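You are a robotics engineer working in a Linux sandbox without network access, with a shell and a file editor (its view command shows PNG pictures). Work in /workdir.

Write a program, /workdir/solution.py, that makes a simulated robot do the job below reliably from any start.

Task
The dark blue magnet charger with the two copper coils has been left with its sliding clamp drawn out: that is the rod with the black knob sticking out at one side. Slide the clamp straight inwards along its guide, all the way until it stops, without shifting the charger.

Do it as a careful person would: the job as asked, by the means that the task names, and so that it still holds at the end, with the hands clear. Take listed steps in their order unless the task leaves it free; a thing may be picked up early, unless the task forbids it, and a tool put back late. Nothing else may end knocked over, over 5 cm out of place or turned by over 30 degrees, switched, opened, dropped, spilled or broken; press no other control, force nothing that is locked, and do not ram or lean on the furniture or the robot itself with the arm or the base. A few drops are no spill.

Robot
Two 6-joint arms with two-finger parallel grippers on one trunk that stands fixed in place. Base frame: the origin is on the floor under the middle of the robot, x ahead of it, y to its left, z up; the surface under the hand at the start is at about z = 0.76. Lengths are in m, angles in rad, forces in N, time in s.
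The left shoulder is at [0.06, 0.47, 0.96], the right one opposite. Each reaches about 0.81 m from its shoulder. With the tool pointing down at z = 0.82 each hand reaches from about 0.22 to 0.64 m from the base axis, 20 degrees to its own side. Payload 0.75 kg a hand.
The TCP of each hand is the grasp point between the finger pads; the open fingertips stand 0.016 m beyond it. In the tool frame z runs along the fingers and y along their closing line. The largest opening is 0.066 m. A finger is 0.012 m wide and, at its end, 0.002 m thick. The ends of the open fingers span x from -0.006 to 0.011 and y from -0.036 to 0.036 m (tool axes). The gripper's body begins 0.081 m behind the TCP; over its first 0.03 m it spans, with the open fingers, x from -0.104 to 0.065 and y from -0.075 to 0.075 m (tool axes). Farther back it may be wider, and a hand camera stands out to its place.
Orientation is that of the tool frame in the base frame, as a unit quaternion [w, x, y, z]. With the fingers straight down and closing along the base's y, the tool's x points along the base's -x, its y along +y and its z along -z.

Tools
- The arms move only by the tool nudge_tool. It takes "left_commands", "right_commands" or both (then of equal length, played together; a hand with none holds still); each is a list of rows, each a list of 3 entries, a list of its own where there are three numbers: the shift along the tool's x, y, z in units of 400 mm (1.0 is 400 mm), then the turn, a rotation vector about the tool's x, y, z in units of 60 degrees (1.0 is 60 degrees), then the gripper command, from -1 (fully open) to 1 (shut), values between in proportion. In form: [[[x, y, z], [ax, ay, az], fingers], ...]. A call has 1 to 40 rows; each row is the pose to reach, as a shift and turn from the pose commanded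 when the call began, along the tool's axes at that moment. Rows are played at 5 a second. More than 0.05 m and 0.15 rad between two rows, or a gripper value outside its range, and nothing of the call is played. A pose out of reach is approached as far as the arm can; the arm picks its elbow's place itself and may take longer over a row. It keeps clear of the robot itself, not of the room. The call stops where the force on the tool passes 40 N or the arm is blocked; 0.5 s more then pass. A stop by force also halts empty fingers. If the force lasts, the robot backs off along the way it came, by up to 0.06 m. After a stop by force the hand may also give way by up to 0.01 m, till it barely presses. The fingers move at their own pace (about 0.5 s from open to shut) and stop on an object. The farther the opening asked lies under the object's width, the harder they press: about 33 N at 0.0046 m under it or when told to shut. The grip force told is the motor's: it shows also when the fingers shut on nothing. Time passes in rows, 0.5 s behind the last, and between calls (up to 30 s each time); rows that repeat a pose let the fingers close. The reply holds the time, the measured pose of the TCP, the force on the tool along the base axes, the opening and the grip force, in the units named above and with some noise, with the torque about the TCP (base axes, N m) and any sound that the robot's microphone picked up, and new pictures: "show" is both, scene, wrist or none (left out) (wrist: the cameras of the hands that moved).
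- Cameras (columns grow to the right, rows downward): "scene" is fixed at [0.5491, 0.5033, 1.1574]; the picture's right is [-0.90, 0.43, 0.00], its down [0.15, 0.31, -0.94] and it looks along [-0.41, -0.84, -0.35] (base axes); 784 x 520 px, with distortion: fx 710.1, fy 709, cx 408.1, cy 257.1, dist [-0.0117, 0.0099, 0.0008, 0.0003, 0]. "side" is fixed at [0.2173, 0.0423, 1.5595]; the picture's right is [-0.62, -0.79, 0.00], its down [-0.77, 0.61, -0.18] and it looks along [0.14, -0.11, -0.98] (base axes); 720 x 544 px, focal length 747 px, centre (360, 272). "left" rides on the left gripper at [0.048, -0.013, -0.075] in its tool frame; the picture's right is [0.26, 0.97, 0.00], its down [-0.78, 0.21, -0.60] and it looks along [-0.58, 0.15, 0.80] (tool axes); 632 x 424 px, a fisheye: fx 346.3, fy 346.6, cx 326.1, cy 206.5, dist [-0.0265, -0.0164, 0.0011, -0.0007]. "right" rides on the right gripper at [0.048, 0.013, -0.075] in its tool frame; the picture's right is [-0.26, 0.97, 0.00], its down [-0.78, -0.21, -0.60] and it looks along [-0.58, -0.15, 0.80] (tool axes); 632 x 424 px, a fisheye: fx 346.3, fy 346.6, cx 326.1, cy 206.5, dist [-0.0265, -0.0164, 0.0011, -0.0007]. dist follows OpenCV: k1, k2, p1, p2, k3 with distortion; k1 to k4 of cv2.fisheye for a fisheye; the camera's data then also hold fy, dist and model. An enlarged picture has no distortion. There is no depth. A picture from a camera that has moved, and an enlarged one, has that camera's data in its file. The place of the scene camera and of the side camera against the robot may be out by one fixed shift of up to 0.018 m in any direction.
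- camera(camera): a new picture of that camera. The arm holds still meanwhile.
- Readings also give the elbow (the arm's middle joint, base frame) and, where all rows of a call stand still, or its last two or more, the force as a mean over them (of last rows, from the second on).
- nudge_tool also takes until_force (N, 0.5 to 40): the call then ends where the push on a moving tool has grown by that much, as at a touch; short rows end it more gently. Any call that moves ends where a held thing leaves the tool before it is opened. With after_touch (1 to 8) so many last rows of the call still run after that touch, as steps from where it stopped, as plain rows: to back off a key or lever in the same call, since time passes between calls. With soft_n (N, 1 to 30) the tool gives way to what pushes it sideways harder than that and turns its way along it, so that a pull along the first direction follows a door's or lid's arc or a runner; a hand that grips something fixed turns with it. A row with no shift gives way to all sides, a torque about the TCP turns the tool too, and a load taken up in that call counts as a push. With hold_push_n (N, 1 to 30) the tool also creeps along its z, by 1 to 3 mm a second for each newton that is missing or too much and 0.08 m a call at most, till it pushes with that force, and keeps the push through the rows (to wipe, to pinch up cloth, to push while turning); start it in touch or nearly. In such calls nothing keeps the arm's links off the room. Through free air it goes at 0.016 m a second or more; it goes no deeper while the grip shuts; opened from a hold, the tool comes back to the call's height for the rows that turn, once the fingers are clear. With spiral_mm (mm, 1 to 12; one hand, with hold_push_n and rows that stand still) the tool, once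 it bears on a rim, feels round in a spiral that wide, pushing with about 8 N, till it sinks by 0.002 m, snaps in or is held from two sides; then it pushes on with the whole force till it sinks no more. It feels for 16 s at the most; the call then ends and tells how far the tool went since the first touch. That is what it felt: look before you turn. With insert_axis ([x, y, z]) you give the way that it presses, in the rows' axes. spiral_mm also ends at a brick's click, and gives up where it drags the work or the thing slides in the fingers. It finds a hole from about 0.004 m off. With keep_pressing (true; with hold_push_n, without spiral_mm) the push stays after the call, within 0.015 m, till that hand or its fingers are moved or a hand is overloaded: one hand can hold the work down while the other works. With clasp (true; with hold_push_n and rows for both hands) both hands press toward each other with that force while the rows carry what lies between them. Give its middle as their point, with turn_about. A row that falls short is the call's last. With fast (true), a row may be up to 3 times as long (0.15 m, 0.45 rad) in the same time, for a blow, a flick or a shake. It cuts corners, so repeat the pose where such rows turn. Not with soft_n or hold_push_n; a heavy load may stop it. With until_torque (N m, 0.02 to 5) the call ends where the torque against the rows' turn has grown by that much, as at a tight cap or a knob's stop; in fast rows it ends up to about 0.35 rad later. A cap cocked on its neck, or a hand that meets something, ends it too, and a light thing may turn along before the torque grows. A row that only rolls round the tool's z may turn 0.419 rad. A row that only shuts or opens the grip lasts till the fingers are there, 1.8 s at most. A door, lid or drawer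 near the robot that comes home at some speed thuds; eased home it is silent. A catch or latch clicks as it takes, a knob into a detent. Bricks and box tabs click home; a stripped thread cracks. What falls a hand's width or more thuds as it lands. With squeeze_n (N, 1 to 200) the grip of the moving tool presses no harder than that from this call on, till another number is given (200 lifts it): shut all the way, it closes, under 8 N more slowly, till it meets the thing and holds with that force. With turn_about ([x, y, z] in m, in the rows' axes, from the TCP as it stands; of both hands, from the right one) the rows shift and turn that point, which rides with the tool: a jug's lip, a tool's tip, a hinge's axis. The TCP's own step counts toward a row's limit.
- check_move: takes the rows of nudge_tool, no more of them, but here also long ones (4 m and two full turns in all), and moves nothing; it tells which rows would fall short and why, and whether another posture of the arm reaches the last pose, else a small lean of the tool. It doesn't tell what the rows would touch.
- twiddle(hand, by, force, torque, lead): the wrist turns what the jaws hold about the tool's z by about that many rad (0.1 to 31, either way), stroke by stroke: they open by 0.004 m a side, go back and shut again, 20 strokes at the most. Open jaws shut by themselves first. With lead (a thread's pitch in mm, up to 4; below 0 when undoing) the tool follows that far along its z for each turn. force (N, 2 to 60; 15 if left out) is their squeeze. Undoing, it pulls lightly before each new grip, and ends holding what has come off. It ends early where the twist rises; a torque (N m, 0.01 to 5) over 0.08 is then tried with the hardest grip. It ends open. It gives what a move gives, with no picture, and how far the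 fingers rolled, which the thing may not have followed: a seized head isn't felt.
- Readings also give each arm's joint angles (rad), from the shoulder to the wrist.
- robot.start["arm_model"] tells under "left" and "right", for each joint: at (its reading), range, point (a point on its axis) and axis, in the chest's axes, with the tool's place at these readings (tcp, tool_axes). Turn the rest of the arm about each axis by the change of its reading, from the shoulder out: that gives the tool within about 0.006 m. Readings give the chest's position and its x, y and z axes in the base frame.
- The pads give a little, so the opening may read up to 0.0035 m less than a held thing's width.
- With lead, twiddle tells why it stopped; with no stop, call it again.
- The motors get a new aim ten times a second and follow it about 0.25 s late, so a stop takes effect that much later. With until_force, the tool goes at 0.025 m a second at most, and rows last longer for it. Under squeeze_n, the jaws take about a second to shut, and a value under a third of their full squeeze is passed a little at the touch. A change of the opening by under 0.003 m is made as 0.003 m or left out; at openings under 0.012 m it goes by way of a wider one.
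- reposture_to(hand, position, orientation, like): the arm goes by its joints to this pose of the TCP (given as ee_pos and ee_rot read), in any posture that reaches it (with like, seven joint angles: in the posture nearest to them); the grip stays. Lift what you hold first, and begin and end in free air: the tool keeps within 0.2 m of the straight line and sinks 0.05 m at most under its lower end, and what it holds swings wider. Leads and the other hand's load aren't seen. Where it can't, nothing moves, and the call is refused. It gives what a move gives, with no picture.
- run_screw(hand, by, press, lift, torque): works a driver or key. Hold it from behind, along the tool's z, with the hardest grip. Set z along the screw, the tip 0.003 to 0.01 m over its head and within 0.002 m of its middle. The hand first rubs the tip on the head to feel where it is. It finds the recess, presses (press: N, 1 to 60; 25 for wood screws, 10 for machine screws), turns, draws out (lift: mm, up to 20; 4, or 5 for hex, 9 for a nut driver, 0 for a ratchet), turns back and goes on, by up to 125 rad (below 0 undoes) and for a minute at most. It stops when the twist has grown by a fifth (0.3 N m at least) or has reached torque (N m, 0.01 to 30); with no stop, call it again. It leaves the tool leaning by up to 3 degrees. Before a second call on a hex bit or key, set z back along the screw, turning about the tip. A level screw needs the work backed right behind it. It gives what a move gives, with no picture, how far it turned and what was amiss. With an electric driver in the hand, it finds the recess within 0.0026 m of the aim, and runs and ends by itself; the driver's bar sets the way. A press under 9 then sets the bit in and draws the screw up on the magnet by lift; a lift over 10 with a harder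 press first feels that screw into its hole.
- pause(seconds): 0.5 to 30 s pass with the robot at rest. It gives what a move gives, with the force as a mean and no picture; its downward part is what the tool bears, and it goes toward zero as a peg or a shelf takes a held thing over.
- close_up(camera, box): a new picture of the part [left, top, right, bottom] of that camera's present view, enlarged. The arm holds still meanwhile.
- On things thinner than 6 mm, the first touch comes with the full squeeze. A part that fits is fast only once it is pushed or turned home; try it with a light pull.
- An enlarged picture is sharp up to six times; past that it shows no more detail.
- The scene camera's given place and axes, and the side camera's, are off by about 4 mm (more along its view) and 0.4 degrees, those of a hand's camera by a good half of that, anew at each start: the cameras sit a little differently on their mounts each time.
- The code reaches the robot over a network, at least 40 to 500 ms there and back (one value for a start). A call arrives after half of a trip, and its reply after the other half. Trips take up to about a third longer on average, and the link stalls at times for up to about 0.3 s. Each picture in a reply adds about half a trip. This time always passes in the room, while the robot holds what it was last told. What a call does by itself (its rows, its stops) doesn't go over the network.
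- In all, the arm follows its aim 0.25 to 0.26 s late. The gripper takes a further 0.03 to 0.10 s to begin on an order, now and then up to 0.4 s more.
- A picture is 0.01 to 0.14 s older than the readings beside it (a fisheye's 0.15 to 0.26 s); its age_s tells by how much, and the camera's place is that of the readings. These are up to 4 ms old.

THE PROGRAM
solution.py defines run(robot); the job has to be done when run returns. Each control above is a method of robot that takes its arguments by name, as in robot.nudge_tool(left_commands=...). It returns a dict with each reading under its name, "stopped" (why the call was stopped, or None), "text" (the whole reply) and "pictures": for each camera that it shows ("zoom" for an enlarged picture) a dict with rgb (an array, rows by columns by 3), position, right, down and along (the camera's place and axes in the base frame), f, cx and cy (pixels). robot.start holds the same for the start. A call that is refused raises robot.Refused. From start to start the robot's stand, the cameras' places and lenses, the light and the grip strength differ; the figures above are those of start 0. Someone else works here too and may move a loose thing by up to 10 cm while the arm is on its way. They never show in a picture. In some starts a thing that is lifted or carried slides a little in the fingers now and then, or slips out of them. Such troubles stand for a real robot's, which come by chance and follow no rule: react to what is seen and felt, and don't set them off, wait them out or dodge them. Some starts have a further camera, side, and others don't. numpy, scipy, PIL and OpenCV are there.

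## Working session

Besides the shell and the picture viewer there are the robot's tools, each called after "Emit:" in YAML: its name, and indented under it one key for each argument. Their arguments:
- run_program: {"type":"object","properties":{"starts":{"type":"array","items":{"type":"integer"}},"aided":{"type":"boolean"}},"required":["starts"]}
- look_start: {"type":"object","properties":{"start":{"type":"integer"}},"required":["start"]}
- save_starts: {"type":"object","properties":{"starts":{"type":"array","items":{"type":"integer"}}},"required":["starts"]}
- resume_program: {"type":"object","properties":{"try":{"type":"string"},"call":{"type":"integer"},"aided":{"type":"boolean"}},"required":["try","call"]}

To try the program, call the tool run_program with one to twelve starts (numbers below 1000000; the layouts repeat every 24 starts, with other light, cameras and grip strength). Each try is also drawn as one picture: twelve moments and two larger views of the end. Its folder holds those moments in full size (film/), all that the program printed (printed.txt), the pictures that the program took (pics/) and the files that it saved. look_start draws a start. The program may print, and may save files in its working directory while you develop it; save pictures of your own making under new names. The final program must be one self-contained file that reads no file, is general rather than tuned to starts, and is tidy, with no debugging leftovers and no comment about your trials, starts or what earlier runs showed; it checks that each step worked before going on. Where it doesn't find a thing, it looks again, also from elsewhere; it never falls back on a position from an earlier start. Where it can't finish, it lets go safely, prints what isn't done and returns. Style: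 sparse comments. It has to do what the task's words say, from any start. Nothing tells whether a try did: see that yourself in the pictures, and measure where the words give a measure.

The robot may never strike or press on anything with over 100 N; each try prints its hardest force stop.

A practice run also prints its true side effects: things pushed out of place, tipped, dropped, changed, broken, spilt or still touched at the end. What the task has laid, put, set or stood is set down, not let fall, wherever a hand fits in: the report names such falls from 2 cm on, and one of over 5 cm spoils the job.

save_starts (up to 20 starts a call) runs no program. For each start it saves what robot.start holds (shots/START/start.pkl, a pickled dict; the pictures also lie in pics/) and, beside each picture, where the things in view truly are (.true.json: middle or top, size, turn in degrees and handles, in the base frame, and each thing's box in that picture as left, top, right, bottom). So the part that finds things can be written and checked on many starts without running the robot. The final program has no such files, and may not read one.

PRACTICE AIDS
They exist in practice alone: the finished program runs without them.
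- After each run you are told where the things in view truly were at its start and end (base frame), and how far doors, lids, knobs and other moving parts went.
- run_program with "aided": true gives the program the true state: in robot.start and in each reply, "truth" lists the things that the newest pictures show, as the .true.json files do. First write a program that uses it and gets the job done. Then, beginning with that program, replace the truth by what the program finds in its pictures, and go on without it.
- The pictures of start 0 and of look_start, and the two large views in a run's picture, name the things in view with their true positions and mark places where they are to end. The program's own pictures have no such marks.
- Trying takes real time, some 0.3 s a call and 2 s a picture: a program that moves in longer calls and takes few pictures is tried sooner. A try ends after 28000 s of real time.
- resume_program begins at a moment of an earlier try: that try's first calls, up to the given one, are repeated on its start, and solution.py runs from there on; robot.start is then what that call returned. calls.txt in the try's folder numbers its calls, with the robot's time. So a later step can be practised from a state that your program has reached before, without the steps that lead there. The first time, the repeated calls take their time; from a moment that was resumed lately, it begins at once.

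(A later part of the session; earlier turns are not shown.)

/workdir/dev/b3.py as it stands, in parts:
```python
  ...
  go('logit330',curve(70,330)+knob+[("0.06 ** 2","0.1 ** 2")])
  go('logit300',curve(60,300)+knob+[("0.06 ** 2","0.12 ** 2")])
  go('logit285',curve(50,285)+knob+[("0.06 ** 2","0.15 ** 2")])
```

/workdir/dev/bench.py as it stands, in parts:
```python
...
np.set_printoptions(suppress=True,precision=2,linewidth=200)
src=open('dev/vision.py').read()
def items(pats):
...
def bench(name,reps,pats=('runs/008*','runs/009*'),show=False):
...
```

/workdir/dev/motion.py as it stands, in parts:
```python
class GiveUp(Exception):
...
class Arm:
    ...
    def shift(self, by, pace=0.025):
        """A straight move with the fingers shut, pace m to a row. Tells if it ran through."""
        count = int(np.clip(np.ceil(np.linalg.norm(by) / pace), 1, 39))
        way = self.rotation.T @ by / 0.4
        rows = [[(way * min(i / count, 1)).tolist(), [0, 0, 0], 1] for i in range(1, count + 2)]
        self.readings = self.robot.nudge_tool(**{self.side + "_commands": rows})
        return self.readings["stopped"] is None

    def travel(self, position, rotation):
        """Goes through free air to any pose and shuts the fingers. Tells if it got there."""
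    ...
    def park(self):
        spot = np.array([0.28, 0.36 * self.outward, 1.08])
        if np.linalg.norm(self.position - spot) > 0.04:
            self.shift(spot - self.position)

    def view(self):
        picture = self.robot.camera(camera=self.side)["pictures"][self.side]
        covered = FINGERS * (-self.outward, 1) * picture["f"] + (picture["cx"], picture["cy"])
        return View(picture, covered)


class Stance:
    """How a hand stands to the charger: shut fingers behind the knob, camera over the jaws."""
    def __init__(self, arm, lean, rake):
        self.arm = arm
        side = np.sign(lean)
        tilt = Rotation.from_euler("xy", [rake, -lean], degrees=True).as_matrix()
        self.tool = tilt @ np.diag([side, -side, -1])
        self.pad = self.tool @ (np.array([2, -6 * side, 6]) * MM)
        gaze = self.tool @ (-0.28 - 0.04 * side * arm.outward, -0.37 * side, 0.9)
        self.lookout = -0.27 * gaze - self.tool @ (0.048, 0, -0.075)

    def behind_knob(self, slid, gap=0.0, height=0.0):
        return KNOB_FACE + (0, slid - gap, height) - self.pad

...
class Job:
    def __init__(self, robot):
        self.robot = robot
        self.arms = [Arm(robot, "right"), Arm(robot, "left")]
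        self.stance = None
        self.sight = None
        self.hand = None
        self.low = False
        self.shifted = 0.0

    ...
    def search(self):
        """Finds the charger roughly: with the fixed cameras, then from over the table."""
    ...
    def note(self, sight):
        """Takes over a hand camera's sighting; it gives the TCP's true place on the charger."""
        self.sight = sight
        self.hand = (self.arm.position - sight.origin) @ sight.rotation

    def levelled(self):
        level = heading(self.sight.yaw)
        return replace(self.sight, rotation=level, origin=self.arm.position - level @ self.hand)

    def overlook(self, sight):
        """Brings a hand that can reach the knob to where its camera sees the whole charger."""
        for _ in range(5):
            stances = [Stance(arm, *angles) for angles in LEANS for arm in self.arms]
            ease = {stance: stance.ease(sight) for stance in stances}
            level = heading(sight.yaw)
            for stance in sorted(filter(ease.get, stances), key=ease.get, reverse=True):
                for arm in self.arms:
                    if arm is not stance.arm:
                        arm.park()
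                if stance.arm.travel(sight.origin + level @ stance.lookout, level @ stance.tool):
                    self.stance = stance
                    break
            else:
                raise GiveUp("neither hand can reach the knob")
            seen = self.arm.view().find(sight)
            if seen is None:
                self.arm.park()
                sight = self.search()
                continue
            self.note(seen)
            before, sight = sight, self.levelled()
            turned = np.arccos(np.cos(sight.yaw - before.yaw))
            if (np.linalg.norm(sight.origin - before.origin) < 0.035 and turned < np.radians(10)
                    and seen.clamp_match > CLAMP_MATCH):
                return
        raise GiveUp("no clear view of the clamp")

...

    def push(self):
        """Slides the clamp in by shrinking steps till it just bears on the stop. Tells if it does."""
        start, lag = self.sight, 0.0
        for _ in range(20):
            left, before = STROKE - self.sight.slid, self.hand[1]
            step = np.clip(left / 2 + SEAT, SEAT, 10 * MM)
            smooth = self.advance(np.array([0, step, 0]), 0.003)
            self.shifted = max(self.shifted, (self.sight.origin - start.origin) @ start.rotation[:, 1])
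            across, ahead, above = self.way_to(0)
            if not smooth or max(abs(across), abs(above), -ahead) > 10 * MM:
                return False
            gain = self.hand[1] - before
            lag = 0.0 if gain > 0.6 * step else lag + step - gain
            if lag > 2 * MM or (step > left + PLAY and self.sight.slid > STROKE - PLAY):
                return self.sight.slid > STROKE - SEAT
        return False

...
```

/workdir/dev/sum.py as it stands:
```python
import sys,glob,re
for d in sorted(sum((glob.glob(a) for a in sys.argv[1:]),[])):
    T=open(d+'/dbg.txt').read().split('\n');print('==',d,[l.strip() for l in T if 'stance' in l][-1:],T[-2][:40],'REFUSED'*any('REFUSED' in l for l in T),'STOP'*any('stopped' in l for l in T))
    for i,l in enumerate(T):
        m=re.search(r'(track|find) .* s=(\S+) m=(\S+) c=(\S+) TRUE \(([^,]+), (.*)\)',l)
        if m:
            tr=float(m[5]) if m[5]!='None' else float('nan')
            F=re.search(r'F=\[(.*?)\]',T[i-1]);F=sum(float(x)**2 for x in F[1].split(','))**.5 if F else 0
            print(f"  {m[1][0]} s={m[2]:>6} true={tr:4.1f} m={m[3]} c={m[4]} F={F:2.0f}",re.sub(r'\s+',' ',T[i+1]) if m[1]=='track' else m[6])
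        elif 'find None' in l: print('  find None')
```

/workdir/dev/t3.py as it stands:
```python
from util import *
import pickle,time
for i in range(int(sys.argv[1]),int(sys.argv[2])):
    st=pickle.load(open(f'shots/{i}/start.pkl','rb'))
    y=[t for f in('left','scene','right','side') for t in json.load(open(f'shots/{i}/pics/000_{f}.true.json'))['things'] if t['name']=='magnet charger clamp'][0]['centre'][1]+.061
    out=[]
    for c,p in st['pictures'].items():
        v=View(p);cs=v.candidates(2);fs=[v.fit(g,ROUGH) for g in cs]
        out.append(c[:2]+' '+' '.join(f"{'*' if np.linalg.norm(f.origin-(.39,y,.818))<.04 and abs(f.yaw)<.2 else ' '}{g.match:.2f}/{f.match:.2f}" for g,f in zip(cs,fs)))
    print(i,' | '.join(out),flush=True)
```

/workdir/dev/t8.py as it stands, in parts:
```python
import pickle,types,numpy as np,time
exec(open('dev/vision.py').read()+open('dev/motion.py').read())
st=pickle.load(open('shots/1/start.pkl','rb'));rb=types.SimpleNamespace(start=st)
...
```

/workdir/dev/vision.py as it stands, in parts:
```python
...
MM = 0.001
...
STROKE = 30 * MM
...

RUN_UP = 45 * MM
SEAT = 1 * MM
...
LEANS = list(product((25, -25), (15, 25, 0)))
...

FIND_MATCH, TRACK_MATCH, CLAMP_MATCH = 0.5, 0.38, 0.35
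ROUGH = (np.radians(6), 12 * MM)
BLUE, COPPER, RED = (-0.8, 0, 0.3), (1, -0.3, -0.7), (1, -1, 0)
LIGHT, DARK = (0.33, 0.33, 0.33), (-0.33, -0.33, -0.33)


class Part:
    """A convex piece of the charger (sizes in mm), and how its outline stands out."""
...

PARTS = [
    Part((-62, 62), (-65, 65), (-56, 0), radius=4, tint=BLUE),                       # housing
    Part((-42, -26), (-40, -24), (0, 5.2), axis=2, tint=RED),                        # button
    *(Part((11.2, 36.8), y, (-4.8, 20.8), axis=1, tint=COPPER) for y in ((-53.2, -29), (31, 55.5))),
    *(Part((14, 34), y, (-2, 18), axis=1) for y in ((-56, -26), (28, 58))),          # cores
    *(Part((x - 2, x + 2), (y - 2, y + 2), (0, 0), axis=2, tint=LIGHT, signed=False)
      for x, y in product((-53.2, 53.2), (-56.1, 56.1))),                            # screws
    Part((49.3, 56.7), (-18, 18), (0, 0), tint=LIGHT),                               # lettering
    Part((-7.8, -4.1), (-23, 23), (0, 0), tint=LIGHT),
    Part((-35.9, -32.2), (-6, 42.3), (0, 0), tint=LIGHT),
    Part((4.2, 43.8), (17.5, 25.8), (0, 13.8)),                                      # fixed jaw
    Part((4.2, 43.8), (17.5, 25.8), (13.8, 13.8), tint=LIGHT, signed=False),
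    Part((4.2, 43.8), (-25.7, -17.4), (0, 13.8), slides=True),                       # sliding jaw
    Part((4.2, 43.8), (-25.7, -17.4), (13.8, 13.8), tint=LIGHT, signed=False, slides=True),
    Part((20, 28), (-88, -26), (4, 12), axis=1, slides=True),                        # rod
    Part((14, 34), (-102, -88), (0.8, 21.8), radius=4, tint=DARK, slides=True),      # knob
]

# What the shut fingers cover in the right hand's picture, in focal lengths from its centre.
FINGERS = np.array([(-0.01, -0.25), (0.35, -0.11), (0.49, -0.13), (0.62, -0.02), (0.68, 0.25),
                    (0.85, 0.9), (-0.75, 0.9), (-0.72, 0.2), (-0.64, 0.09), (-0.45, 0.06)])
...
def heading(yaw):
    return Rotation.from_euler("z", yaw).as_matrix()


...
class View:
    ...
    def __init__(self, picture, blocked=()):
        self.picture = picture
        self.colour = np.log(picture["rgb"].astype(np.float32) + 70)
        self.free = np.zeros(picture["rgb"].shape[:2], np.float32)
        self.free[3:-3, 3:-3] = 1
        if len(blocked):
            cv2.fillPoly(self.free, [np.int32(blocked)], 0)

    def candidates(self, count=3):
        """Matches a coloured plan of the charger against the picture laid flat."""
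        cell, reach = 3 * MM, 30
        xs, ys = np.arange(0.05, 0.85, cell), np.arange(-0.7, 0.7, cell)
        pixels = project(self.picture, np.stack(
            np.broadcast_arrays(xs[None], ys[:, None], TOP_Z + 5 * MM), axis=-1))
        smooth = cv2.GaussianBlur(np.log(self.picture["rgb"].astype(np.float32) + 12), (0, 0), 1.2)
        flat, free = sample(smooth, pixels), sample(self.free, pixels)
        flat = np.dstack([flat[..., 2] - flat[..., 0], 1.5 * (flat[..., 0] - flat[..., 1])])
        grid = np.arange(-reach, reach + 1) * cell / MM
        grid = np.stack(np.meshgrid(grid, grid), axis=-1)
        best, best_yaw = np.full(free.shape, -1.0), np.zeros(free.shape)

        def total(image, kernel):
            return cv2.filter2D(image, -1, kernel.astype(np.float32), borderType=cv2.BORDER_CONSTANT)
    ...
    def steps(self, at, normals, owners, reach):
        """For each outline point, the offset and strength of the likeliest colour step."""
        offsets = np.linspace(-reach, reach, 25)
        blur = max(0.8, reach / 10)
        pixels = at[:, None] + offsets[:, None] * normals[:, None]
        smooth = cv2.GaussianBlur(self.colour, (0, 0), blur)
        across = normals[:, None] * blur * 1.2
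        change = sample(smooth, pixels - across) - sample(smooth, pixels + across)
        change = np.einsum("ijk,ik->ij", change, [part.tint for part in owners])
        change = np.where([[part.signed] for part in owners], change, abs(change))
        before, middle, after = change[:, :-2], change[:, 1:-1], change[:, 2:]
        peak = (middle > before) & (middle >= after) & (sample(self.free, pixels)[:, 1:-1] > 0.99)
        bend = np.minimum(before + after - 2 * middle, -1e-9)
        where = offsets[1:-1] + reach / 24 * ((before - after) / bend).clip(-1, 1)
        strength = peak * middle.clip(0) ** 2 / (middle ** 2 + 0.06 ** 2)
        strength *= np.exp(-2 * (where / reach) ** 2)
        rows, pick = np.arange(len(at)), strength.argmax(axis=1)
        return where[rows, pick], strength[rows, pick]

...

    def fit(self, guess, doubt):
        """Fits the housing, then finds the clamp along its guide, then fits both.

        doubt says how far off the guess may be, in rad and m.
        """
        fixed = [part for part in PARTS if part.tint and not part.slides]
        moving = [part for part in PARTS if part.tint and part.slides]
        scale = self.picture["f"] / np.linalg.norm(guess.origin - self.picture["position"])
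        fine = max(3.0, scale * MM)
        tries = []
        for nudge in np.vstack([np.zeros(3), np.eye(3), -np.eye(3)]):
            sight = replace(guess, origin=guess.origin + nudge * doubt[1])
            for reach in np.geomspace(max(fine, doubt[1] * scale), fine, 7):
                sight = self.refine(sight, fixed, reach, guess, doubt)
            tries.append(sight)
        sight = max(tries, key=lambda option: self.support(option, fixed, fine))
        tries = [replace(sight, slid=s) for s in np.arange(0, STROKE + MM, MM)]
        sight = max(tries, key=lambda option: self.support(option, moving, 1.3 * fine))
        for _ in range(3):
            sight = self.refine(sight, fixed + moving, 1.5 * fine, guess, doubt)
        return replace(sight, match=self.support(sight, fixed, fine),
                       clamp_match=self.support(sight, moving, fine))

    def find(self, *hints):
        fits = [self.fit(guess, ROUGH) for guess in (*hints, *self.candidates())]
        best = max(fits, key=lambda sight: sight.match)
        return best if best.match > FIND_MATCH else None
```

View /workdir/dev/a.png

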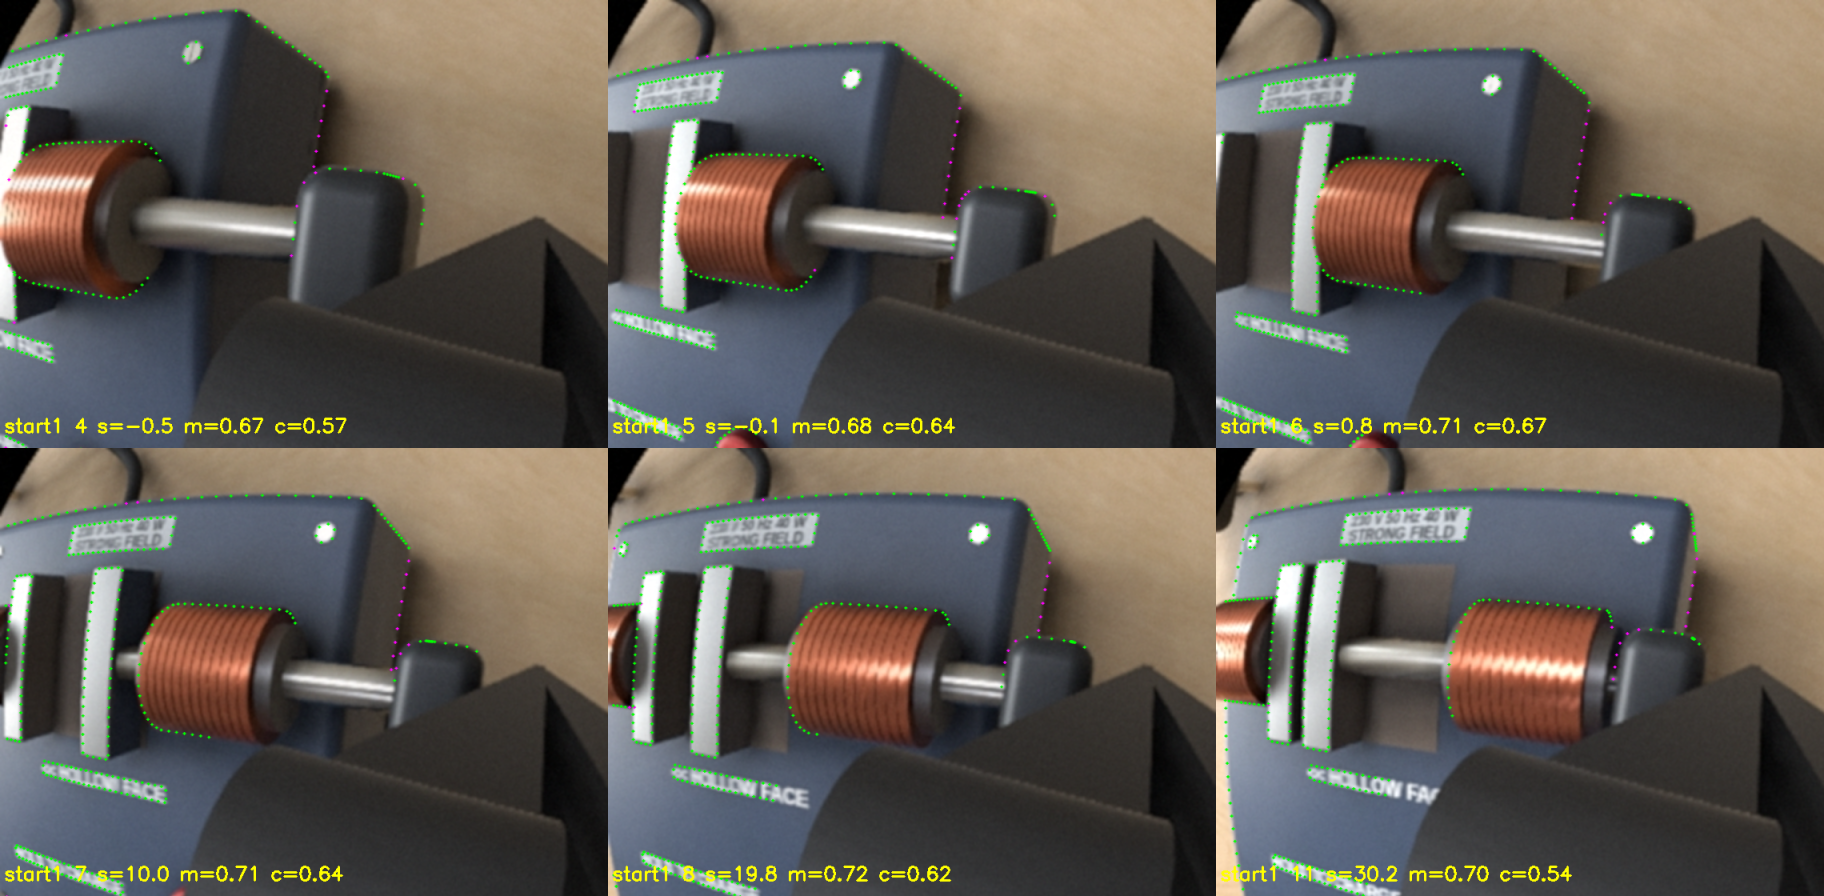

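```bash
cd /workdir; python3 - <<'E'
v=open('dev/vision.py').read()
def rep(s,a,b):
    assert a in s,a
    return s.replace(a,b)
v=rep(v,'''        self.colour = np.log(picture["rgb"].astype(np.float32) + 70)
''','''        self.rgb = picture["rgb"].astype(np.float32)
        self.colour = np.log((self.rgb + 60) / (300 - self.rgb))  # keeps contrast in shade and glare
''')
v=rep(v,'np.log(self.picture["rgb"].astype(np.float32) + 12)','np.log(self.rgb + 12)')
v=rep(v,"0.06 ** 2","0.12 ** 2")
v=rep(v,"tint=DARK, slides=True),      # knob","tint=GREY, slides=True),      # knob")
v=rep(v,"LIGHT, DARK = (0.33, 0.33, 0.33), (-0.33, -0.33, -0.33)\n","LIGHT = (0.33, 0.33, 0.33)\n")
a=v.index('PARTS = [');b=v.index('# What the shut')
v=v[:a]+'''PARTS = [
    Part((-62, 62), (-65, 65), (-56, 0), radius=4, tint=BLUE),                       # housing
    Part((-42, -26), (-40, -24), (0, 5.2), axis=2, tint=RED),                        # button
    *(Part((11.2, 36.8), y, (-4.8, 20.8), axis=1, tint=COPPER)                       # coils
      for y in ((-53.2, -29), (31, 55.5))),
    *(Part((14, 34), y, (-2, 18), axis=1) for y in ((-56, -26), (28, 58))),          # cores
    *(Part((x - 2, x + 2), (y - 2, y + 2), (0, 0), axis=2, tint=LIGHT, signed=False)
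      for x, y in product((-53.2, 53.2), (-56.1, 56.1))),                            # screws
    Part((49.3, 56.7), (-18, 18), (0, 0), tint=LIGHT),                               # lettering
    Part((-7.8, -4.1), (-23, 23), (0, 0), tint=LIGHT),
    Part((-35.9, -32.2), (-6, 42.3), (0, 0), tint=LIGHT),
    Part((4.2, 43.8), (17.5, 25.8), (0, 13.8)),                                      # fixed jaw
    Part((4.2, 43.8), (17.5, 25.8), (13.8, 13.8), tint=LIGHT, signed=False),
    Part((4.2, 43.8), (-25.7, -17.4), (0, 13.8), slides=True),                       # sliding jaw
    Part((4.2, 43.8), (-25.7, -17.4), (13.8, 13.8), tint=LIGHT, signed=False, slides=True),
    Part((20, 28), (-88, -26), (4, 12), axis=1, slides=True),                        # rod and knob
    Part((14, 34), (-102, -88), (0.8, 21.8), radius=4, tint=LIGHT, signed=False, slides=True),
]

'''+v[b:]
v=rep(v,"def fit(self, guess, doubt):","def fit(self, guess, doubt, travel=(0, STROKE)):")
v=rep(v,"doubt says how far off the guess may be, in rad and m.","doubt says how far off the guess may be (rad, m), travel between what the clamp lies.")
v=rep(v,"        tries = [replace(sight, slid=s) for s in np.arange(0, STROKE + MM, MM)]","        tries = [replace(sight, slid=s) for s in np.linspace(*travel, 2 + int(np.ptp(travel) / MM))]")
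v=rep(v,"= 0.5, 0.38, 0.35","= 0.5, 0.33, 0.45")
v=rep(v,"RUN_UP = 45 * MM","RUN_UP = 38 * MM")
open('dev/vision.py','w').write(v)

m=open('dev/motion.py').read()
m=rep(m,'''        self.arm = arm
        side = np.sign(lean)''','''        self.arm, self.failures = arm, 0
        side = np.sign(lean)''')
m=rep(m,'''        self.stance = None
''','''        self.stances = [Stance(arm, *angles) for angles in LEANS for arm in self.arms]
        self.stance = None
''')
a=m.index('    def overlook(self');b=m.index('    def push(self')
m=m[:a]+'''    def take_stance(self, sight):
        """Goes to the lookout of the easiest stance, passing over those that have failed."""
        level = heading(sight.yaw)
        ease = {stance: stance.ease(sight) for stance in self.stances}
        for stance in sorted(filter(ease.get, ease), key=lambda s: 0.25 * s.failures - ease[s]):
            for arm in self.arms:
                if arm is not stance.arm:
                    arm.park()
            if stance.arm.travel(sight.origin + level @ stance.lookout, level @ stance.tool):
                self.stance = stance
                return
        raise GiveUp("neither hand can reach the knob")

    def overlook(self, sight):
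        """Gets a clear view of the charger, wherever it is now, from a hand that can reach it."""
        for _ in range(6):
            self.take_stance(sight)
            seen = self.arm.view().find(sight)
            if seen is None:
                self.stance.failures += 1
                self.arm.park()
                sight = self.search()
                continue
            self.note(seen)
            before, sight = sight, self.levelled()
            if (np.linalg.norm(sight.origin - before.origin) < 0.035
                    and np.cos(sight.yaw - before.yaw) > np.cos(np.radians(10))):
                if seen.clamp_match > CLAMP_MATCH:
                    return
                self.stance.failures += 1
        raise GiveUp("no clear view of it")

    def way_to(self, gap, height=0.0):
        return self.stance.behind_knob(self.sight.slid, gap, height) - self.hand

    def advance(self, by, pace):
        """Moves the hand (charger axes) and looks again. Tells if all is as expected."""
        level, start = heading(self.sight.yaw), self.arm.position
        smooth = self.arm.shift(level @ by, pace)
        self.hand = self.hand + (self.arm.position - start) @ level
        guess = replace(self.sight, origin=self.arm.position - self.sight.rotation @ self.hand)
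        doubt = np.radians(0.7), 3.5 * MM + 0.04 * np.linalg.norm(by)
        pushed = max(0, -self.way_to(8 * MM)[1])
        seen = self.arm.view().fit(guess, doubt, (guess.slid, min(guess.slid + pushed, STROKE)))
        if seen.match < TRACK_MATCH or (pushed and seen.clamp_match < CLAMP_MATCH):
            return False
        self.note(seen if pushed else replace(seen, slid=guess.slid))
        return smooth

    def line_up(self):
        """Lowers the fingers behind the knob, takes up the joints' slack and centres them on it."""
        self.low = True
        if not (self.advance(self.way_to(RUN_UP, 0.05), 0.02)
                and self.advance(self.way_to(RUN_UP, 0.003), 0.01)
                and self.advance(np.array([0, 0.015, 0]), 0.005)):
            return False
        for _ in range(4):
            if not self.advance(self.way_to(0.011), 0.005):
                return False
            across, _, above = self.way_to(0)
            if abs(across) < 4 * MM and -4 * MM < above < 7 * MM:
                return True
        return False

'''+m[b:]
m=rep(m,'''        for _ in range(5):
            seated = self.line_up() and self.push()
''','''        for _ in range(6):
            seated = self.line_up() and self.push()
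            self.stance.failures += not seated
''')
open('dev/motion.py','w').write(m)
E
cat > dev/b1.py <<'E'
exec(open('dev/bench.py').read())
R=bench('now',[],pats=('runs/008*','runs/009*','runs/010_start24'),show=True)
E
OMP_NUM_THREADS=1 python3 dev/b1.py; (OMP_NUM_THREADS=1 python3 dev/t3.py 0 14 > dev/o1.txt 2>&1 & OMP_NUM_THREADS=1 python3 dev/t3.py 14 28 > dev/o2.txt 2>&1; wait); cat dev/o1.txt dev/o2.txt | sed -E 's/0\.[0-9]+\///g'; cat dev/vision.py dev/motion.py dev/debug.py > solution.py
```

```text
now       track     n=73 mean=-0.18 sd=0.17 min=-0.63 max=0.13 m>=0.51 c>=0.67 do=0.9
now       track>25  n=23 mean=-0.04 sd=0.09 min=-0.20 max=0.13 m>=0.64 c>=0.69 do=0.9
now       find      n=16 mean=-0.02 sd=0.16 min=-0.28 max=0.26 m>=0.73 c>=0.60 do=0.9
runs/008_start0 2 right [ 1.    0.   -0.63  0.69  0.75  0.34]
runs/008_start0 3 right [ 1.    0.   -0.58  0.53  0.74  0.09]
runs/008_start0 4 right [ 1.    0.   -0.53  0.51  0.75  0.11]
runs/009_start6 6 right [ 1.   12.   -0.47  0.59  0.73  0.86]
runs/010_start24 3 right [ 1.    0.   -0.56  0.55  0.7   0.51]
runs/010_start24 4 right [ 1.    0.   -0.5   0.54  0.69  0.32]
0 sc *0.79  0.27 | ri *0.65  0.15 | le *0.71  0.29 | si *0.39  0.17
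1 sc *0.76  0.25 | ri *0.78  0.18 | le *0.79  0.17 | si *0.78  0.19
2 sc *0.77  0.22 | ri *0.61  0.17 | le *0.75  0.16 | si *0.57  0.16
3 sc *0.76  0.18 | ri *0.71  0.17 | le *0.66  0.31 | si *0.78  0.17
4 sc *0.70  0.20 | ri  0.16  0.22 | le *0.72  0.14 | si *0.80  0.22
5 sc *0.64  0.18 | ri *0.69  0.19 | le *0.69  0.10 | si *0.62  0.38
6 sc *0.65  0.19 | ri *0.76  0.19 | le *0.65  0.31 | si *0.80  0.16
7 sc *0.70  0.19 | ri *0.39  0.13 | le  0.14  0.09 | si *0.81  0.17
8 sc *0.82  0.15 | ri *0.78  0.19 | le *0.68  0.34 | si *0.77  0.17
9 sc *0.59  0.26 | ri *0.65  0.16 | le *0.72  0.13 | si *0.84  0.21
10 sc *0.77  0.20 | ri *0.75  0.18 | le *0.76  0.28 | si *0.79  0.19
11 sc *0.74  0.20 | ri *0.42  0.14 | le *0.73  0.16 | si *0.77  0.20
12 sc *0.74  0.23 | ri  0.27  0.21 | le *0.73  0.15 | si *0.81  0.21
13 sc *0.75  0.23 | ri *0.71  0.17 | le *0.71  0.09 | si *0.78  0.21
14 sc *0.81  0.15 | ri  0.17  0.12 | le *0.62  0.14 | si *0.84  0.10
15 sc *0.77  0.28 | ri *0.83  0.24 | le *0.59  0.12 | si *0.80  0.20
16 sc *0.65  0.23 | ri *0.61  0.18 | le *0.66  0.12 | si *0.82  0.20
17 sc *0.67  0.23 | ri *0.76  0.16 | le *0.62  0.31 | si *0.78  0.15
18 sc *0.82  0.18 | ri *0.81  0.17 | le *0.56  0.14 | si *0.84  0.22
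19 sc *0.69  0.16 | ri *0.59  0.16 | le *0.71  0.10 | si *0.78  0.18
20 sc *0.72  0.12 | ri  0.15 *0.71 | le *0.78  0.39 | si *0.83  0.18
21 sc *0.65  0.15 | ri *0.64  0.18 | le *0.74  0.15 | si *0.82  0.19
22 sc *0.77  0.19 | ri *0.40  0.16 | le *0.69  0.20 | si *0.74  0.09
23 sc *0.76  0.30 | ri *0.76  0.18 | le  0.14 *0.72 | si *0.82  0.20
24 sc *0.67  0.26 | ri *0.81  0.38 | le *0.71  0.24 | si  0.19 *0.37
25 sc *0.81  0.14 | ri *0.56  0.14 | le *0.80  0.21 | si *0.87  0.22
26 sc *0.68  0.12 | ri *0.69  0.23 | le *0.67  0.13 | si *0.70  0.49
27 sc *0.79  0.26 | ri *0.80  0.20 | le *0.61  0.26 | si *0.58  0.31
```

Emit:
run_program:
  starts: [10,11,6,12]
  aided: true

```text
start 10: the program ran to its end; ended at 43 s after 30 calls; force stops 0; side effects: none; picture: runs/011_start10/film.png
truly, at the start (base frame, m): magnet charger clamp middle [0.414, 0.099, 0.827], slid to 0.0 (shut 0.03, open 0.0); charge button middle [0.356, 0.128, 0.821], slid to -0.0 (shut 0.0, open 0.003); magnet charger switch middle [0.324, 0.202, 0.789], turned to 8.0 degrees (shut 8.0, open -8.0); magnet charger cord middle [0.451, 0.273, 0.803]; magnet charger middle [0.39, 0.16, 0.799], turned -90.0 degrees; magnet charger plug middle [0.477, 0.3, 0.781], turned -90.0 degrees; parts brush middle [0.53, -0.11, 0.768], turned -82.0 degrees; pliers middle [0.592, -0.1, 0.768], turned -96.0 degrees; split tyre middle [0.555, 0.165, 0.767], turned -90.0 degrees; scorched armature middle [0.549, 0.132, 0.768], turned -98.0 degrees; rear wheelset middle [0.588, 0.095, 0.769], turned -115.0 degrees; parts box latch middle [0.545, 0.4, 0.782], turned to 13.0 degrees (shut 0.0, open 110.0); parts tray middle [0.575, 0.13, 0.767], turned -90.0 degrees; chipped motor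 magnet middle [0.593, 0.175, 0.768], turned -90.0 degrees; motor armature middle [0.596, 0.138, 0.768], turned -70.0 degrees; parts box lid middle [0.581, 0.398, 0.786], turned to 6.8 degrees (shut 0.0, open 172.0)
truly, at the end (base frame, m): magnet charger clamp middle [0.414, 0.129, 0.827], slid to 0.03 (shut 0.03, open 0.0); charge button middle [0.356, 0.128, 0.821], slid to -0.0 (shut 0.0, open 0.003); magnet charger middle [0.39, 0.16, 0.799], turned -90.0 degrees; magnet charger switch middle [0.324, 0.202, 0.789], turned to 8.0 degrees (shut 8.0, open -8.0); magnet charger cord middle [0.451, 0.273, 0.803]; scorched armature middle [0.549, 0.132, 0.768], turned -98.0 degrees; split tyre middle [0.555, 0.165, 0.767], turned -90.0 degrees; parts tray middle [0.575, 0.13, 0.767], turned -90.0 degrees; rear wheelset middle [0.588, 0.095, 0.769], turned -115.0 degrees; parts brush middle [0.53, -0.11, 0.768], turned -82.0 degrees; magnet charger plug middle [0.477, 0.3, 0.781], turned -90.0 degrees; motor armature middle [0.596, 0.138, 0.768], turned -70.0 degrees; chipped motor magnet middle [0.593, 0.175, 0.768], turned -90.0 degrees; pliers middle [0.592, -0.1, 0.768], turned -96.0 degrees; armature tester button middle [0.712, 0.02, 0.787], slid to -0.0 (shut 0.0, open 0.003); motor armature middle [0.564, 0.345, 0.765], turned 165.0 degrees
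truly, parts that move: magnet charger clamp slides from 30 (shut) to 0 (open) mm: 0 at the start, 0 to 30 on the way, 30 at the end; charge button slides from 0 (shut) to 3 (open) mm: -0 at the start, -0 to -0 on the way, -0 at the end; magnet charger switch turns from 8 (shut) to -8 (open) degrees: 8 at the start, 8 to 8 on the way, 8 at the end; parts box latch turns from 0 (shut) to 110 (open) degrees: 13 at the start, 13 to 13 on the way, 13 at the end; parts box lid turns from 0 (shut) to 172 (open) degrees: 6.8 at the start, 6.8 to 6.8 on the way, 6.8 at the end; armature tester button slides from 0 (shut) to 3 (open) mm: -0 at the start, -0 to -0 on the way, -0 at the end
Done: the clamp is in at its stop, the charger has stayed and the hands are clear.

start 11: the program ran to its end; ended at 44 s after 30 calls; force stops 0; side effects: none; picture: runs/011_start11/film.png
truly, at the start (base frame, m): magnet charger clamp middle [0.414, 0.049, 0.827], slid to 0.0 (shut 0.03, open 0.0); magnet charger cord middle [0.451, 0.223, 0.803]; magnet charger switch middle [0.324, 0.152, 0.789], turned to 8.0 degrees (shut 8.0, open -8.0); charge button middle [0.356, 0.078, 0.821], slid to -0.0 (shut 0.0, open 0.003); magnet charger middle [0.39, 0.11, 0.799], turned -90.0 degrees; magnet charger plug middle [0.477, 0.25, 0.781], turned -90.0 degrees; parts box latch middle [0.545, 0.35, 0.782], turned to 13.0 degrees (shut 0.0, open 110.0); parts box lid middle [0.581, 0.348, 0.786], turned to 6.8 degrees (shut 0.0, open 172.0); brush holder middle [0.588, 0.295, 0.769], turned -90.0 degrees; slot car chassis middle [0.586, 0.335, 0.771], turned -90.0 degrees; body clip middle [0.602, 0.301, 0.769], turned -90.0 degrees; parts box middle [0.579,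 0.347, 0.77], turned -90.0 degrees; motor end bell middle [0.567, 0.381, 0.773], turned -87.0 degrees; slot car chassis middle [0.596, 0.334, 0.771], turned -90.0 degrees; parts tray middle [0.575, 0.08, 0.767], turned -90.0 degrees; slot car chassis middle [0.606, 0.334, 0.771], turned -90.0 degrees
truly, at the end (base frame, m): magnet charger clamp middle [0.414, 0.079, 0.827], slid to 0.03 (shut 0.03, open 0.0); charge button middle [0.356, 0.078, 0.821], slid to -0.0 (shut 0.0, open 0.003); magnet charger middle [0.39, 0.11, 0.799], turned -90.0 degrees; magnet charger switch middle [0.324, 0.152, 0.789], turned to 8.0 degrees (shut 8.0, open -8.0); parts brush middle [0.53, -0.16, 0.768], turned -82.0 degrees; scorched armature middle [0.549, 0.082, 0.768], turned -98.0 degrees; rear wheelset middle [0.588, 0.045, 0.769], turned -115.0 degrees; split tyre middle [0.555, 0.115, 0.767], turned -90.0 degrees; magnet charger cord middle [0.451, 0.223, 0.803]; parts tray middle [0.575, 0.08, 0.767], turned -90.0 degrees; pliers middle [0.592, -0.15, 0.768], turned -96.0 degrees; motor armature middle [0.596, 0.088, 0.768], turned -70.0 degrees; chipped motor magnet middle [0.593, 0.125, 0.768], turned -90.0 degrees; magnet charger plug middle [0.477, 0.25, 0.781], turned -90.0 degrees; armature tester button middle [0.712, -0.03, 0.787], slid to -0.0 (shut 0.0, open 0.003); parts box latch middle [0.545, 0.35, 0.782], turned to 13.0 degrees (shut 0.0, open 110.0)
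truly, parts that move: magnet charger clamp slides from 30 (shut) to 0 (open) mm: 0 at the start, 0 to 30 on the way, 30 at the end; magnet charger switch turns from 8 (shut) to -8 (open) degrees: 8 at the start, 8 to 8 on the way, 8 at the end; charge button slides from 0 (shut) to 3 (open) mm: -0 at the start, -0 to -0 on the way, -0 at the end; parts box latch turns from 0 (shut) to 110 (open) degrees: 13 at the start, 13 to 13 on the way, 13 at the end; parts box lid turns from 0 (shut) to 172 (open) degrees: 6.8 at the start, 6.8 to 6.8 on the way, 6.8 at the end; armature tester button slides from 0 (shut) to 3 (open) mm: -0 at the start, -0 to -0 on the way, -0 at the end; gauss meter button slides from 0 (shut) to 3 (open) mm: -0 at the start, -0 to -0 on the way, -0 at the end
Done: the clamp is in at its stop, the charger has stayed and the hands are clear.

start 6: the program ran to its end; ended at 53 s after 32 calls; force stops 0; side effects: none; picture: runs/011_start6/film.png
truly, at the start (base frame, m): magnet charger clamp middle [0.414, -0.001, 0.827], slid to 0.0 (shut 0.03, open 0.0); charge button middle [0.356, 0.028, 0.821], slid to -0.0 (shut 0.0, open 0.003); magnet charger switch middle [0.324, 0.102, 0.789], turned to 8.0 degrees (shut 8.0, open -8.0); magnet charger cord middle [0.45, 0.174, 0.803]; magnet charger middle [0.39, 0.06, 0.799], turned -90.0 degrees; magnet charger plug middle [0.477, 0.2, 0.781], turned -90.0 degrees; parts brush middle [0.53, -0.21, 0.768], turned -82.0 degrees; pliers middle [0.592, -0.2, 0.768], turned -96.0 degrees; split tyre middle [0.555, 0.065, 0.767], turned -90.0 degrees; sponge middle [0.55, -0.39, 0.776]; scorched armature middle [0.549, 0.032, 0.768], turned -98.0 degrees; parts box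 latch middle [0.545, 0.3, 0.782], turned to 13.0 degrees (shut 0.0, open 110.0); brush holder middle [0.588, 0.245, 0.769], turned -90.0 degrees; parts box lid middle [0.581, 0.298, 0.786], turned to 6.8 degrees (shut 0.0, open 172.0); parts tray middle [0.575, 0.03, 0.767], turned -90.0 degrees; motor armature middle [0.596, 0.038, 0.768], turned -70.0 degrees
truly, at the end (base frame, m): magnet charger clamp middle [0.414, 0.029, 0.827], slid to 0.03 (shut 0.03, open 0.0); charge button middle [0.356, 0.028, 0.821], slid to -0.0 (shut 0.0, open 0.003); magnet charger middle [0.39, 0.06, 0.799], turned -90.0 degrees; magnet charger switch middle [0.324, 0.102, 0.789], turned to 8.0 degrees (shut 8.0, open -8.0); parts brush middle [0.53, -0.21, 0.768], turned -82.0 degrees; scorched armature middle [0.549, 0.032, 0.768], turned -98.0 degrees; rear wheelset middle [0.588, -0.005, 0.769], turned -115.0 degrees; split tyre middle [0.555, 0.065, 0.767], turned -90.0 degrees; magnet charger cord middle [0.45, 0.174, 0.803]; parts tray middle [0.575, 0.03, 0.767], turned -90.0 degrees; pliers middle [0.592, -0.2, 0.768], turned -96.0 degrees; motor armature middle [0.596, 0.038, 0.768], turned -70.0 degrees; chipped motor magnet middle [0.593, 0.075, 0.768], turned -90.0 degrees; magnet charger plug middle [0.477, 0.2, 0.781], turned -90.0 degrees; sponge middle [0.55, -0.39, 0.776]; parts box latch middle [0.545, 0.3, 0.782], turned to 13.0 degrees (shut 0.0, open 110.0)
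truly, parts that move: magnet charger clamp slides from 30 (shut) to 0 (open) mm: 0 at the start, 0 to 30 on the way, 30 at the end; charge button slides from 0 (shut) to 3 (open) mm: -0 at the start, -0 to -0 on the way, -0 at the end; magnet charger switch turns from 8 (shut) to -8 (open) degrees: 8 at the start, 8 to 8 on the way, 8 at the end; parts box latch turns from 0 (shut) to 110 (open) degrees: 13 at the start, 13 to 13 on the way, 13 at the end; parts box lid turns from 0 (shut) to 172 (open) degrees: 6.8 at the start, 6.8 to 6.8 on the way, 6.8 at the end; armature tester button slides from 0 (shut) to 3 (open) mm: -0 at the start, -0 to -0 on the way, -0 at the end; gauss meter button slides from 0 (shut) to 3 (open) mm: -0 at the start, -0 to -0 on the way, -0 at the end
Done: the clamp is in at its stop, the charger has stayed and the hands are clear.

start 12: the program ran to its end; ended at 46 s after 30 calls; force stops 0; side effects: none; picture: runs/011_start12/film.png
truly, at the start (base frame, m): magnet charger clamp middle [0.414, 0.099, 0.827], slid to 0.0 (shut 0.03, open 0.0); magnet charger cord middle [0.451, 0.273, 0.803]; magnet charger plug middle [0.477, 0.3, 0.781], turned -90.0 degrees; magnet charger switch middle [0.324, 0.202, 0.789], turned to 8.0 degrees (shut 8.0, open -8.0); magnet charger middle [0.39, 0.16, 0.799], turned -90.0 degrees; charge button middle [0.356, 0.128, 0.821], slid to -0.0 (shut 0.0, open 0.003); parts brush middle [0.53, -0.11, 0.768], turned -82.0 degrees; parts box latch middle [0.545, 0.4, 0.782], turned to 13.0 degrees (shut 0.0, open 110.0); motor armature middle [0.566, 0.355, 0.774], turned -152.0 degrees; motor magnet middle [0.556, 0.368, 0.765], turned -143.0 degrees; box divider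 middle [0.564, 0.363, 0.771], turned -90.0 degrees; pliers middle [0.592, -0.1, 0.768], turned -96.0 degrees; motor magnet middle [0.554, 0.377, 0.765], turned -106.0 degrees; motor armature middle [0.56, 0.353, 0.765], turned -165.0 degrees; motor magnet middle [0.562, 0.378, 0.772], turned 174.0 degrees; motor magnet middle [0.566, 0.37, 0.772], turned -96.0 degrees
truly, at the end (base frame, m): magnet charger clamp middle [0.414, 0.129, 0.827], slid to 0.03 (shut 0.03, open 0.0); charge button middle [0.356, 0.128, 0.821], slid to -0.0 (shut 0.0, open 0.003); magnet charger middle [0.39, 0.16, 0.799], turned -90.0 degrees; magnet charger switch middle [0.324, 0.202, 0.789], turned to 8.0 degrees (shut 8.0, open -8.0); magnet charger cord middle [0.451, 0.273, 0.803]; scorched armature middle [0.549, 0.132, 0.768], turned -98.0 degrees; split tyre middle [0.555, 0.165, 0.767], turned -90.0 degrees; parts tray middle [0.575, 0.13, 0.767], turned -90.0 degrees; rear wheelset middle [0.588, 0.095, 0.769], turned -115.0 degrees; parts brush middle [0.53, -0.11, 0.768], turned -82.0 degrees; magnet charger plug middle [0.477, 0.3, 0.781], turned -90.0 degrees; motor armature middle [0.596, 0.138, 0.768], turned -70.0 degrees; chipped motor magnet middle [0.593, 0.175, 0.768], turned -90.0 degrees; pliers middle [0.592, -0.1, 0.768], turned -96.0 degrees; armature tester button middle [0.712, 0.02, 0.787], slid to -0.0 (shut 0.0, open 0.003); motor armature middle [0.564, 0.345, 0.765], turned 165.0 degrees
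truly, parts that move: magnet charger clamp slides from 30 (shut) to 0 (open) mm: 0 at the start, 0 to 30 on the way, 30 at the end; magnet charger switch turns from 8 (shut) to -8 (open) degrees: 8 at the start, 8 to 8 on the way, 8 at the end; charge button slides from 0 (shut) to 3 (open) mm: -0 at the start, -0 to -0 on the way, -0 at the end; parts box latch turns from 0 (shut) to 110 (open) degrees: 13 at the start, 13 to 13 on the way, 13 at the end; armature tester button slides from 0 (shut) to 3 (open) mm: -0 at the start, -0 to -0 on the way, -0 at the end; gauss meter button slides from 0 (shut) to 3 (open) mm: -0 at the start, -0 to -0 on the way, -0 at the end
Done: the clamp is in at its stop, the charger has stayed and the hands are clear.
```

```bash
cd /workdir; python3 dev/sum.py 'runs/011_*'
```

```text
== runs/011_start10 ['stance left [ 0.42  0.   -0.91] shoved 0.0'] Done: the clamp is in at its stop, the c  
  f s=  0.13 true= 0.0 m=0.76 c=0.67 F= 0 [0.39, 0.16, 0.799], -90.0
  f s= -0.28 true= 0.0 m=0.74 c=0.74 F= 7 [0.39, 0.16, 0.799], -90.0
  t s= -0.15 true= 0.0 m=0.81 c=0.73 F=19  by [ 65.7 -46.6 -100.7] -> way [ 0.4 35.5 -48.2] True
  t s= -0.34 true= 0.0 m=0.71 c=0.69 F= 5  by [ 0.4 -2.5 -45.2] -> way [-3.6 42.3 -6.9] True
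  t s= -0.44 true= 0.0 m=0.68 c=0.65 F=24  by [ 0. 15. 0.] -> way [ 1. 24.5 17. ] True
  t s= -0.08 true= 0.0 m=0.79 c=0.73 F=21  by [ 1. 13.5 17. ] -> way [-1.2 10.9 -1.4] True
  t s=  4.49 true= 4.7 m=0.80 c=0.79 F=22  by [ 0. 10. 0.] -> way [ 0.4 6.2 -0.9] True
  t s= 14.03 true=14.1 m=0.82 c=0.77 F=21  by [ 0. 10. 0.] -> way [ 0.4 5.9 -1.7] True
  t s= 22.53 true=22.6 m=0.82 c=0.77 F=21  by [0. 9. 0.] -> way [ 0.3 6.1 -1.3] True
  t s= 26.67 true=26.6 m=0.82 c=0.77 F=20  by [0. 4.7 0. ] -> way [ 0.7 6.1 -2. ] True
  t s= 30.02 true=30.0 m=0.81 c=0.75 F=21  by [0. 2.7 0. ] -> way [ 0.5 5.7 -2.3] True
  t s= 30.11 true=30.0 m=0.82 c=0.74 F=21  by [0. 1. 0.] -> way [ 0.7 5.6 -2.6] True
  f s= 30.16 true=30.0 m=0.78 c=0.71 F=18 [0.39, 0.16, 0.799], -90.0
== runs/011_start11 ['stance right [ 0.41  0.26 -0.88] shoved 0.3'] Done: the clamp is in at its stop, the c  
  f s= -0.65 true= 0.0 m=0.70 c=0.69 F= 0 [0.39, 0.11, 0.799], -90.0
  f s= -0.06 true= 0.0 m=0.76 c=0.72 F= 4 [0.39, 0.11, 0.799], -90.0
  t s= -0.09 true= 0.0 m=0.60 c=0.72 F=16  by [ 70.1 3.3 -63.9] -> way [ 3. 41.9 -48.9] True
  t s= -0.14 true= 0.0 m=0.44 c=0.66 F= 8  by [ 3. 3.9 -45.9] -> way [-2.2 35. -7.1] True
  t s= -0.03 true= 0.0 m=0.46 c=0.71 F=18  by [ 0. 15. 0.] -> way [-2.3 21.9 -3.4] True
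  t s= -0.13 true= 0.0 m=0.50 c=0.73 F=19  by [-2.3 10.9 -3.4] -> way [-1.1 11.1 -0.8] True
  t s=  2.31 true= 2.7 m=0.50 c=0.75 F=22  by [ 0. 10. 0.] -> way [-1.4 3.5 0.6] True
  t s= 11.89 true=12.1 m=0.52 c=0.76 F=22  by [ 0. 10. 0.] -> way [-1.9 3.6 0.5] True
  t s= 22.78 true=23.0 m=0.58 c=0.76 F=23  by [ 0. 10. 0.] -> way [-2.2 3.5 0.7] True
  t s= 26.87 true=27.0 m=0.61 c=0.76 F=24  by [0. 4.6 0. ] -> way [-2.6 3.5 0.5] True
  t s= 28.65 true=28.8 m=0.62 c=0.76 F=23  by [0. 2.6 0. ] -> way [-2.3 3.4 0.8] True
  t s= 29.77 true=30.0 m=0.61 c=0.72 F=24  by [0. 1.7 0. ] -> way [-2.5 3.3 0.9] True
  f s= 29.99 true=30.0 m=0.73 c=0.66 F=19 [0.39, 0.11, 0.799], -90.0
== runs/011_start12 ['stance left [ 0.42  0.   -0.91] shoved 0.0'] Done: the clamp is in at its stop, the c  
  f s= -0.79 true= 0.0 m=0.74 c=0.69 F= 0 [0.39, 0.16, 0.799], -90.0
  f s= -0.34 true= 0.0 m=0.77 c=0.72 F=13 [0.39, 0.16, 0.799], -90.0
  t s= -0.36 true= 0.0 m=0.81 c=0.69 F=24  by [ 59.2 -47.8 -96.9] -> way [ 3.9 38. -49.1] True
  t s= -0.35 true= 0.0 m=0.76 c=0.75 F= 4  by [ 3.9 0. -46.1] -> way [-3.6 41.5 -8.6] True
  t s= -0.44 true= 0.0 m=0.73 c=0.69 F=26  by [ 0. 15. 0.] -> way [-1.8 21.5 16.2] True
  t s= -0.24 true= 0.0 m=0.79 c=0.70 F=26  by [-1.8 10.5 16.2] -> way [-1.6 10.8 -1.1] True
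  t s=  1.21 true= 1.2 m=0.82 c=0.74 F=26  by [ 0. 10. 0.] -> way [ 0. 3.5 -2. ] True
  t s= 10.98 true=11.1 m=0.81 c=0.73 F=24  by [ 0. 10. 0.] -> way [ 0.2 3.6 -2.4] True
  t s= 20.14 true=20.1 m=0.82 c=0.74 F=23  by [ 0. 10. 0.] -> way [ 0.5 3.9 -2.4] True
  t s= 24.63 true=24.6 m=0.82 c=0.74 F=22  by [0. 5.9 0. ] -> way [ 0.2 3.6 -2.4] True
  t s= 29.24 true=29.2 m=0.81 c=0.74 F=24  by [0. 3.7 0. ] -> way [ 0.5 3.4 -2.2] True
  t s= 30.05 true=30.0 m=0.81 c=0.75 F=23  by [0. 1.4 0. ] -> way [ 0.2 3.7 -2.9] True
  f s= 30.23 true=30.0 m=0.78 c=0.71 F=22 [0.39, 0.16, 0.799], -90.0
== runs/011_start6 ['stance right [ 0.41  0.26 -0.88] shoved 0.4'] Done: the clamp is in at its stop, the c  
  f s= -0.13 true= 0.0 m=0.65 c=0.51 F= 0 [0.39, 0.06, 0.799], -90.0
  f s= -0.13 true= 0.0 m=0.77 c=0.72 F= 7 [0.39, 0.06, 0.799], -90.0
  t s= -0.24 true= 0.0 m=0.71 c=0.73 F=16  by [ 70.6 -7.3 -78.1] -> way [ 4.2 42.1 -46.8] True
  t s= -0.24 true= 0.0 m=0.50 c=0.72 F=11  by [ 4.2 4.1 -43.8] -> way [-1.6 35.6 -3.7] True
  t s= -0.04 true= 0.0 m=0.52 c=0.75 F=17  by [ 0. 15. 0.] -> way [-3.3 21.7 -2.7] True
  t s= -0.03 true= 0.0 m=0.54 c=0.75 F=17  by [-3.3 10.7 -2.7] -> way [-0.2 10.6 -1.5] True
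  t s=  1.03 true= 1.2 m=0.57 c=0.74 F=18  by [ 0. 10. 0.] -> way [-0.5 2.6 -0.2] True
  t s= 10.53 true=10.8 m=0.61 c=0.76 F=19  by [ 0. 10. 0.] -> way [-0.6 2.4 0.1] True
  t s= 20.85 true=20.9 m=0.64 c=0.73 F=20  by [ 0. 10. 0.] -> way [-1.9 2. -0.1] True
  t s= 25.79 true=25.9 m=0.68 c=0.72 F=19  by [0. 5.6 0. ] -> way [-2.3 2.1 0.4] True
  t s= 28.40 true=28.5 m=0.68 c=0.75 F=19  by [0. 3.1 0. ] -> way [-2.3 1.8 0.1] True
  t s= 29.81 true=30.0 m=0.71 c=0.71 F=21  by [0. 1.8 0. ] -> way [-2. 1.7 0.3] True
  t s= 29.92 true=30.0 m=0.69 c=0.73 F=26  by [0. 1.1 0. ] -> way [-1.9 1.8 0.2] True
  f s= 30.03 true=30.0 m=0.76 c=0.65 F=17 [0.39, 0.06, 0.799], -90.0
```

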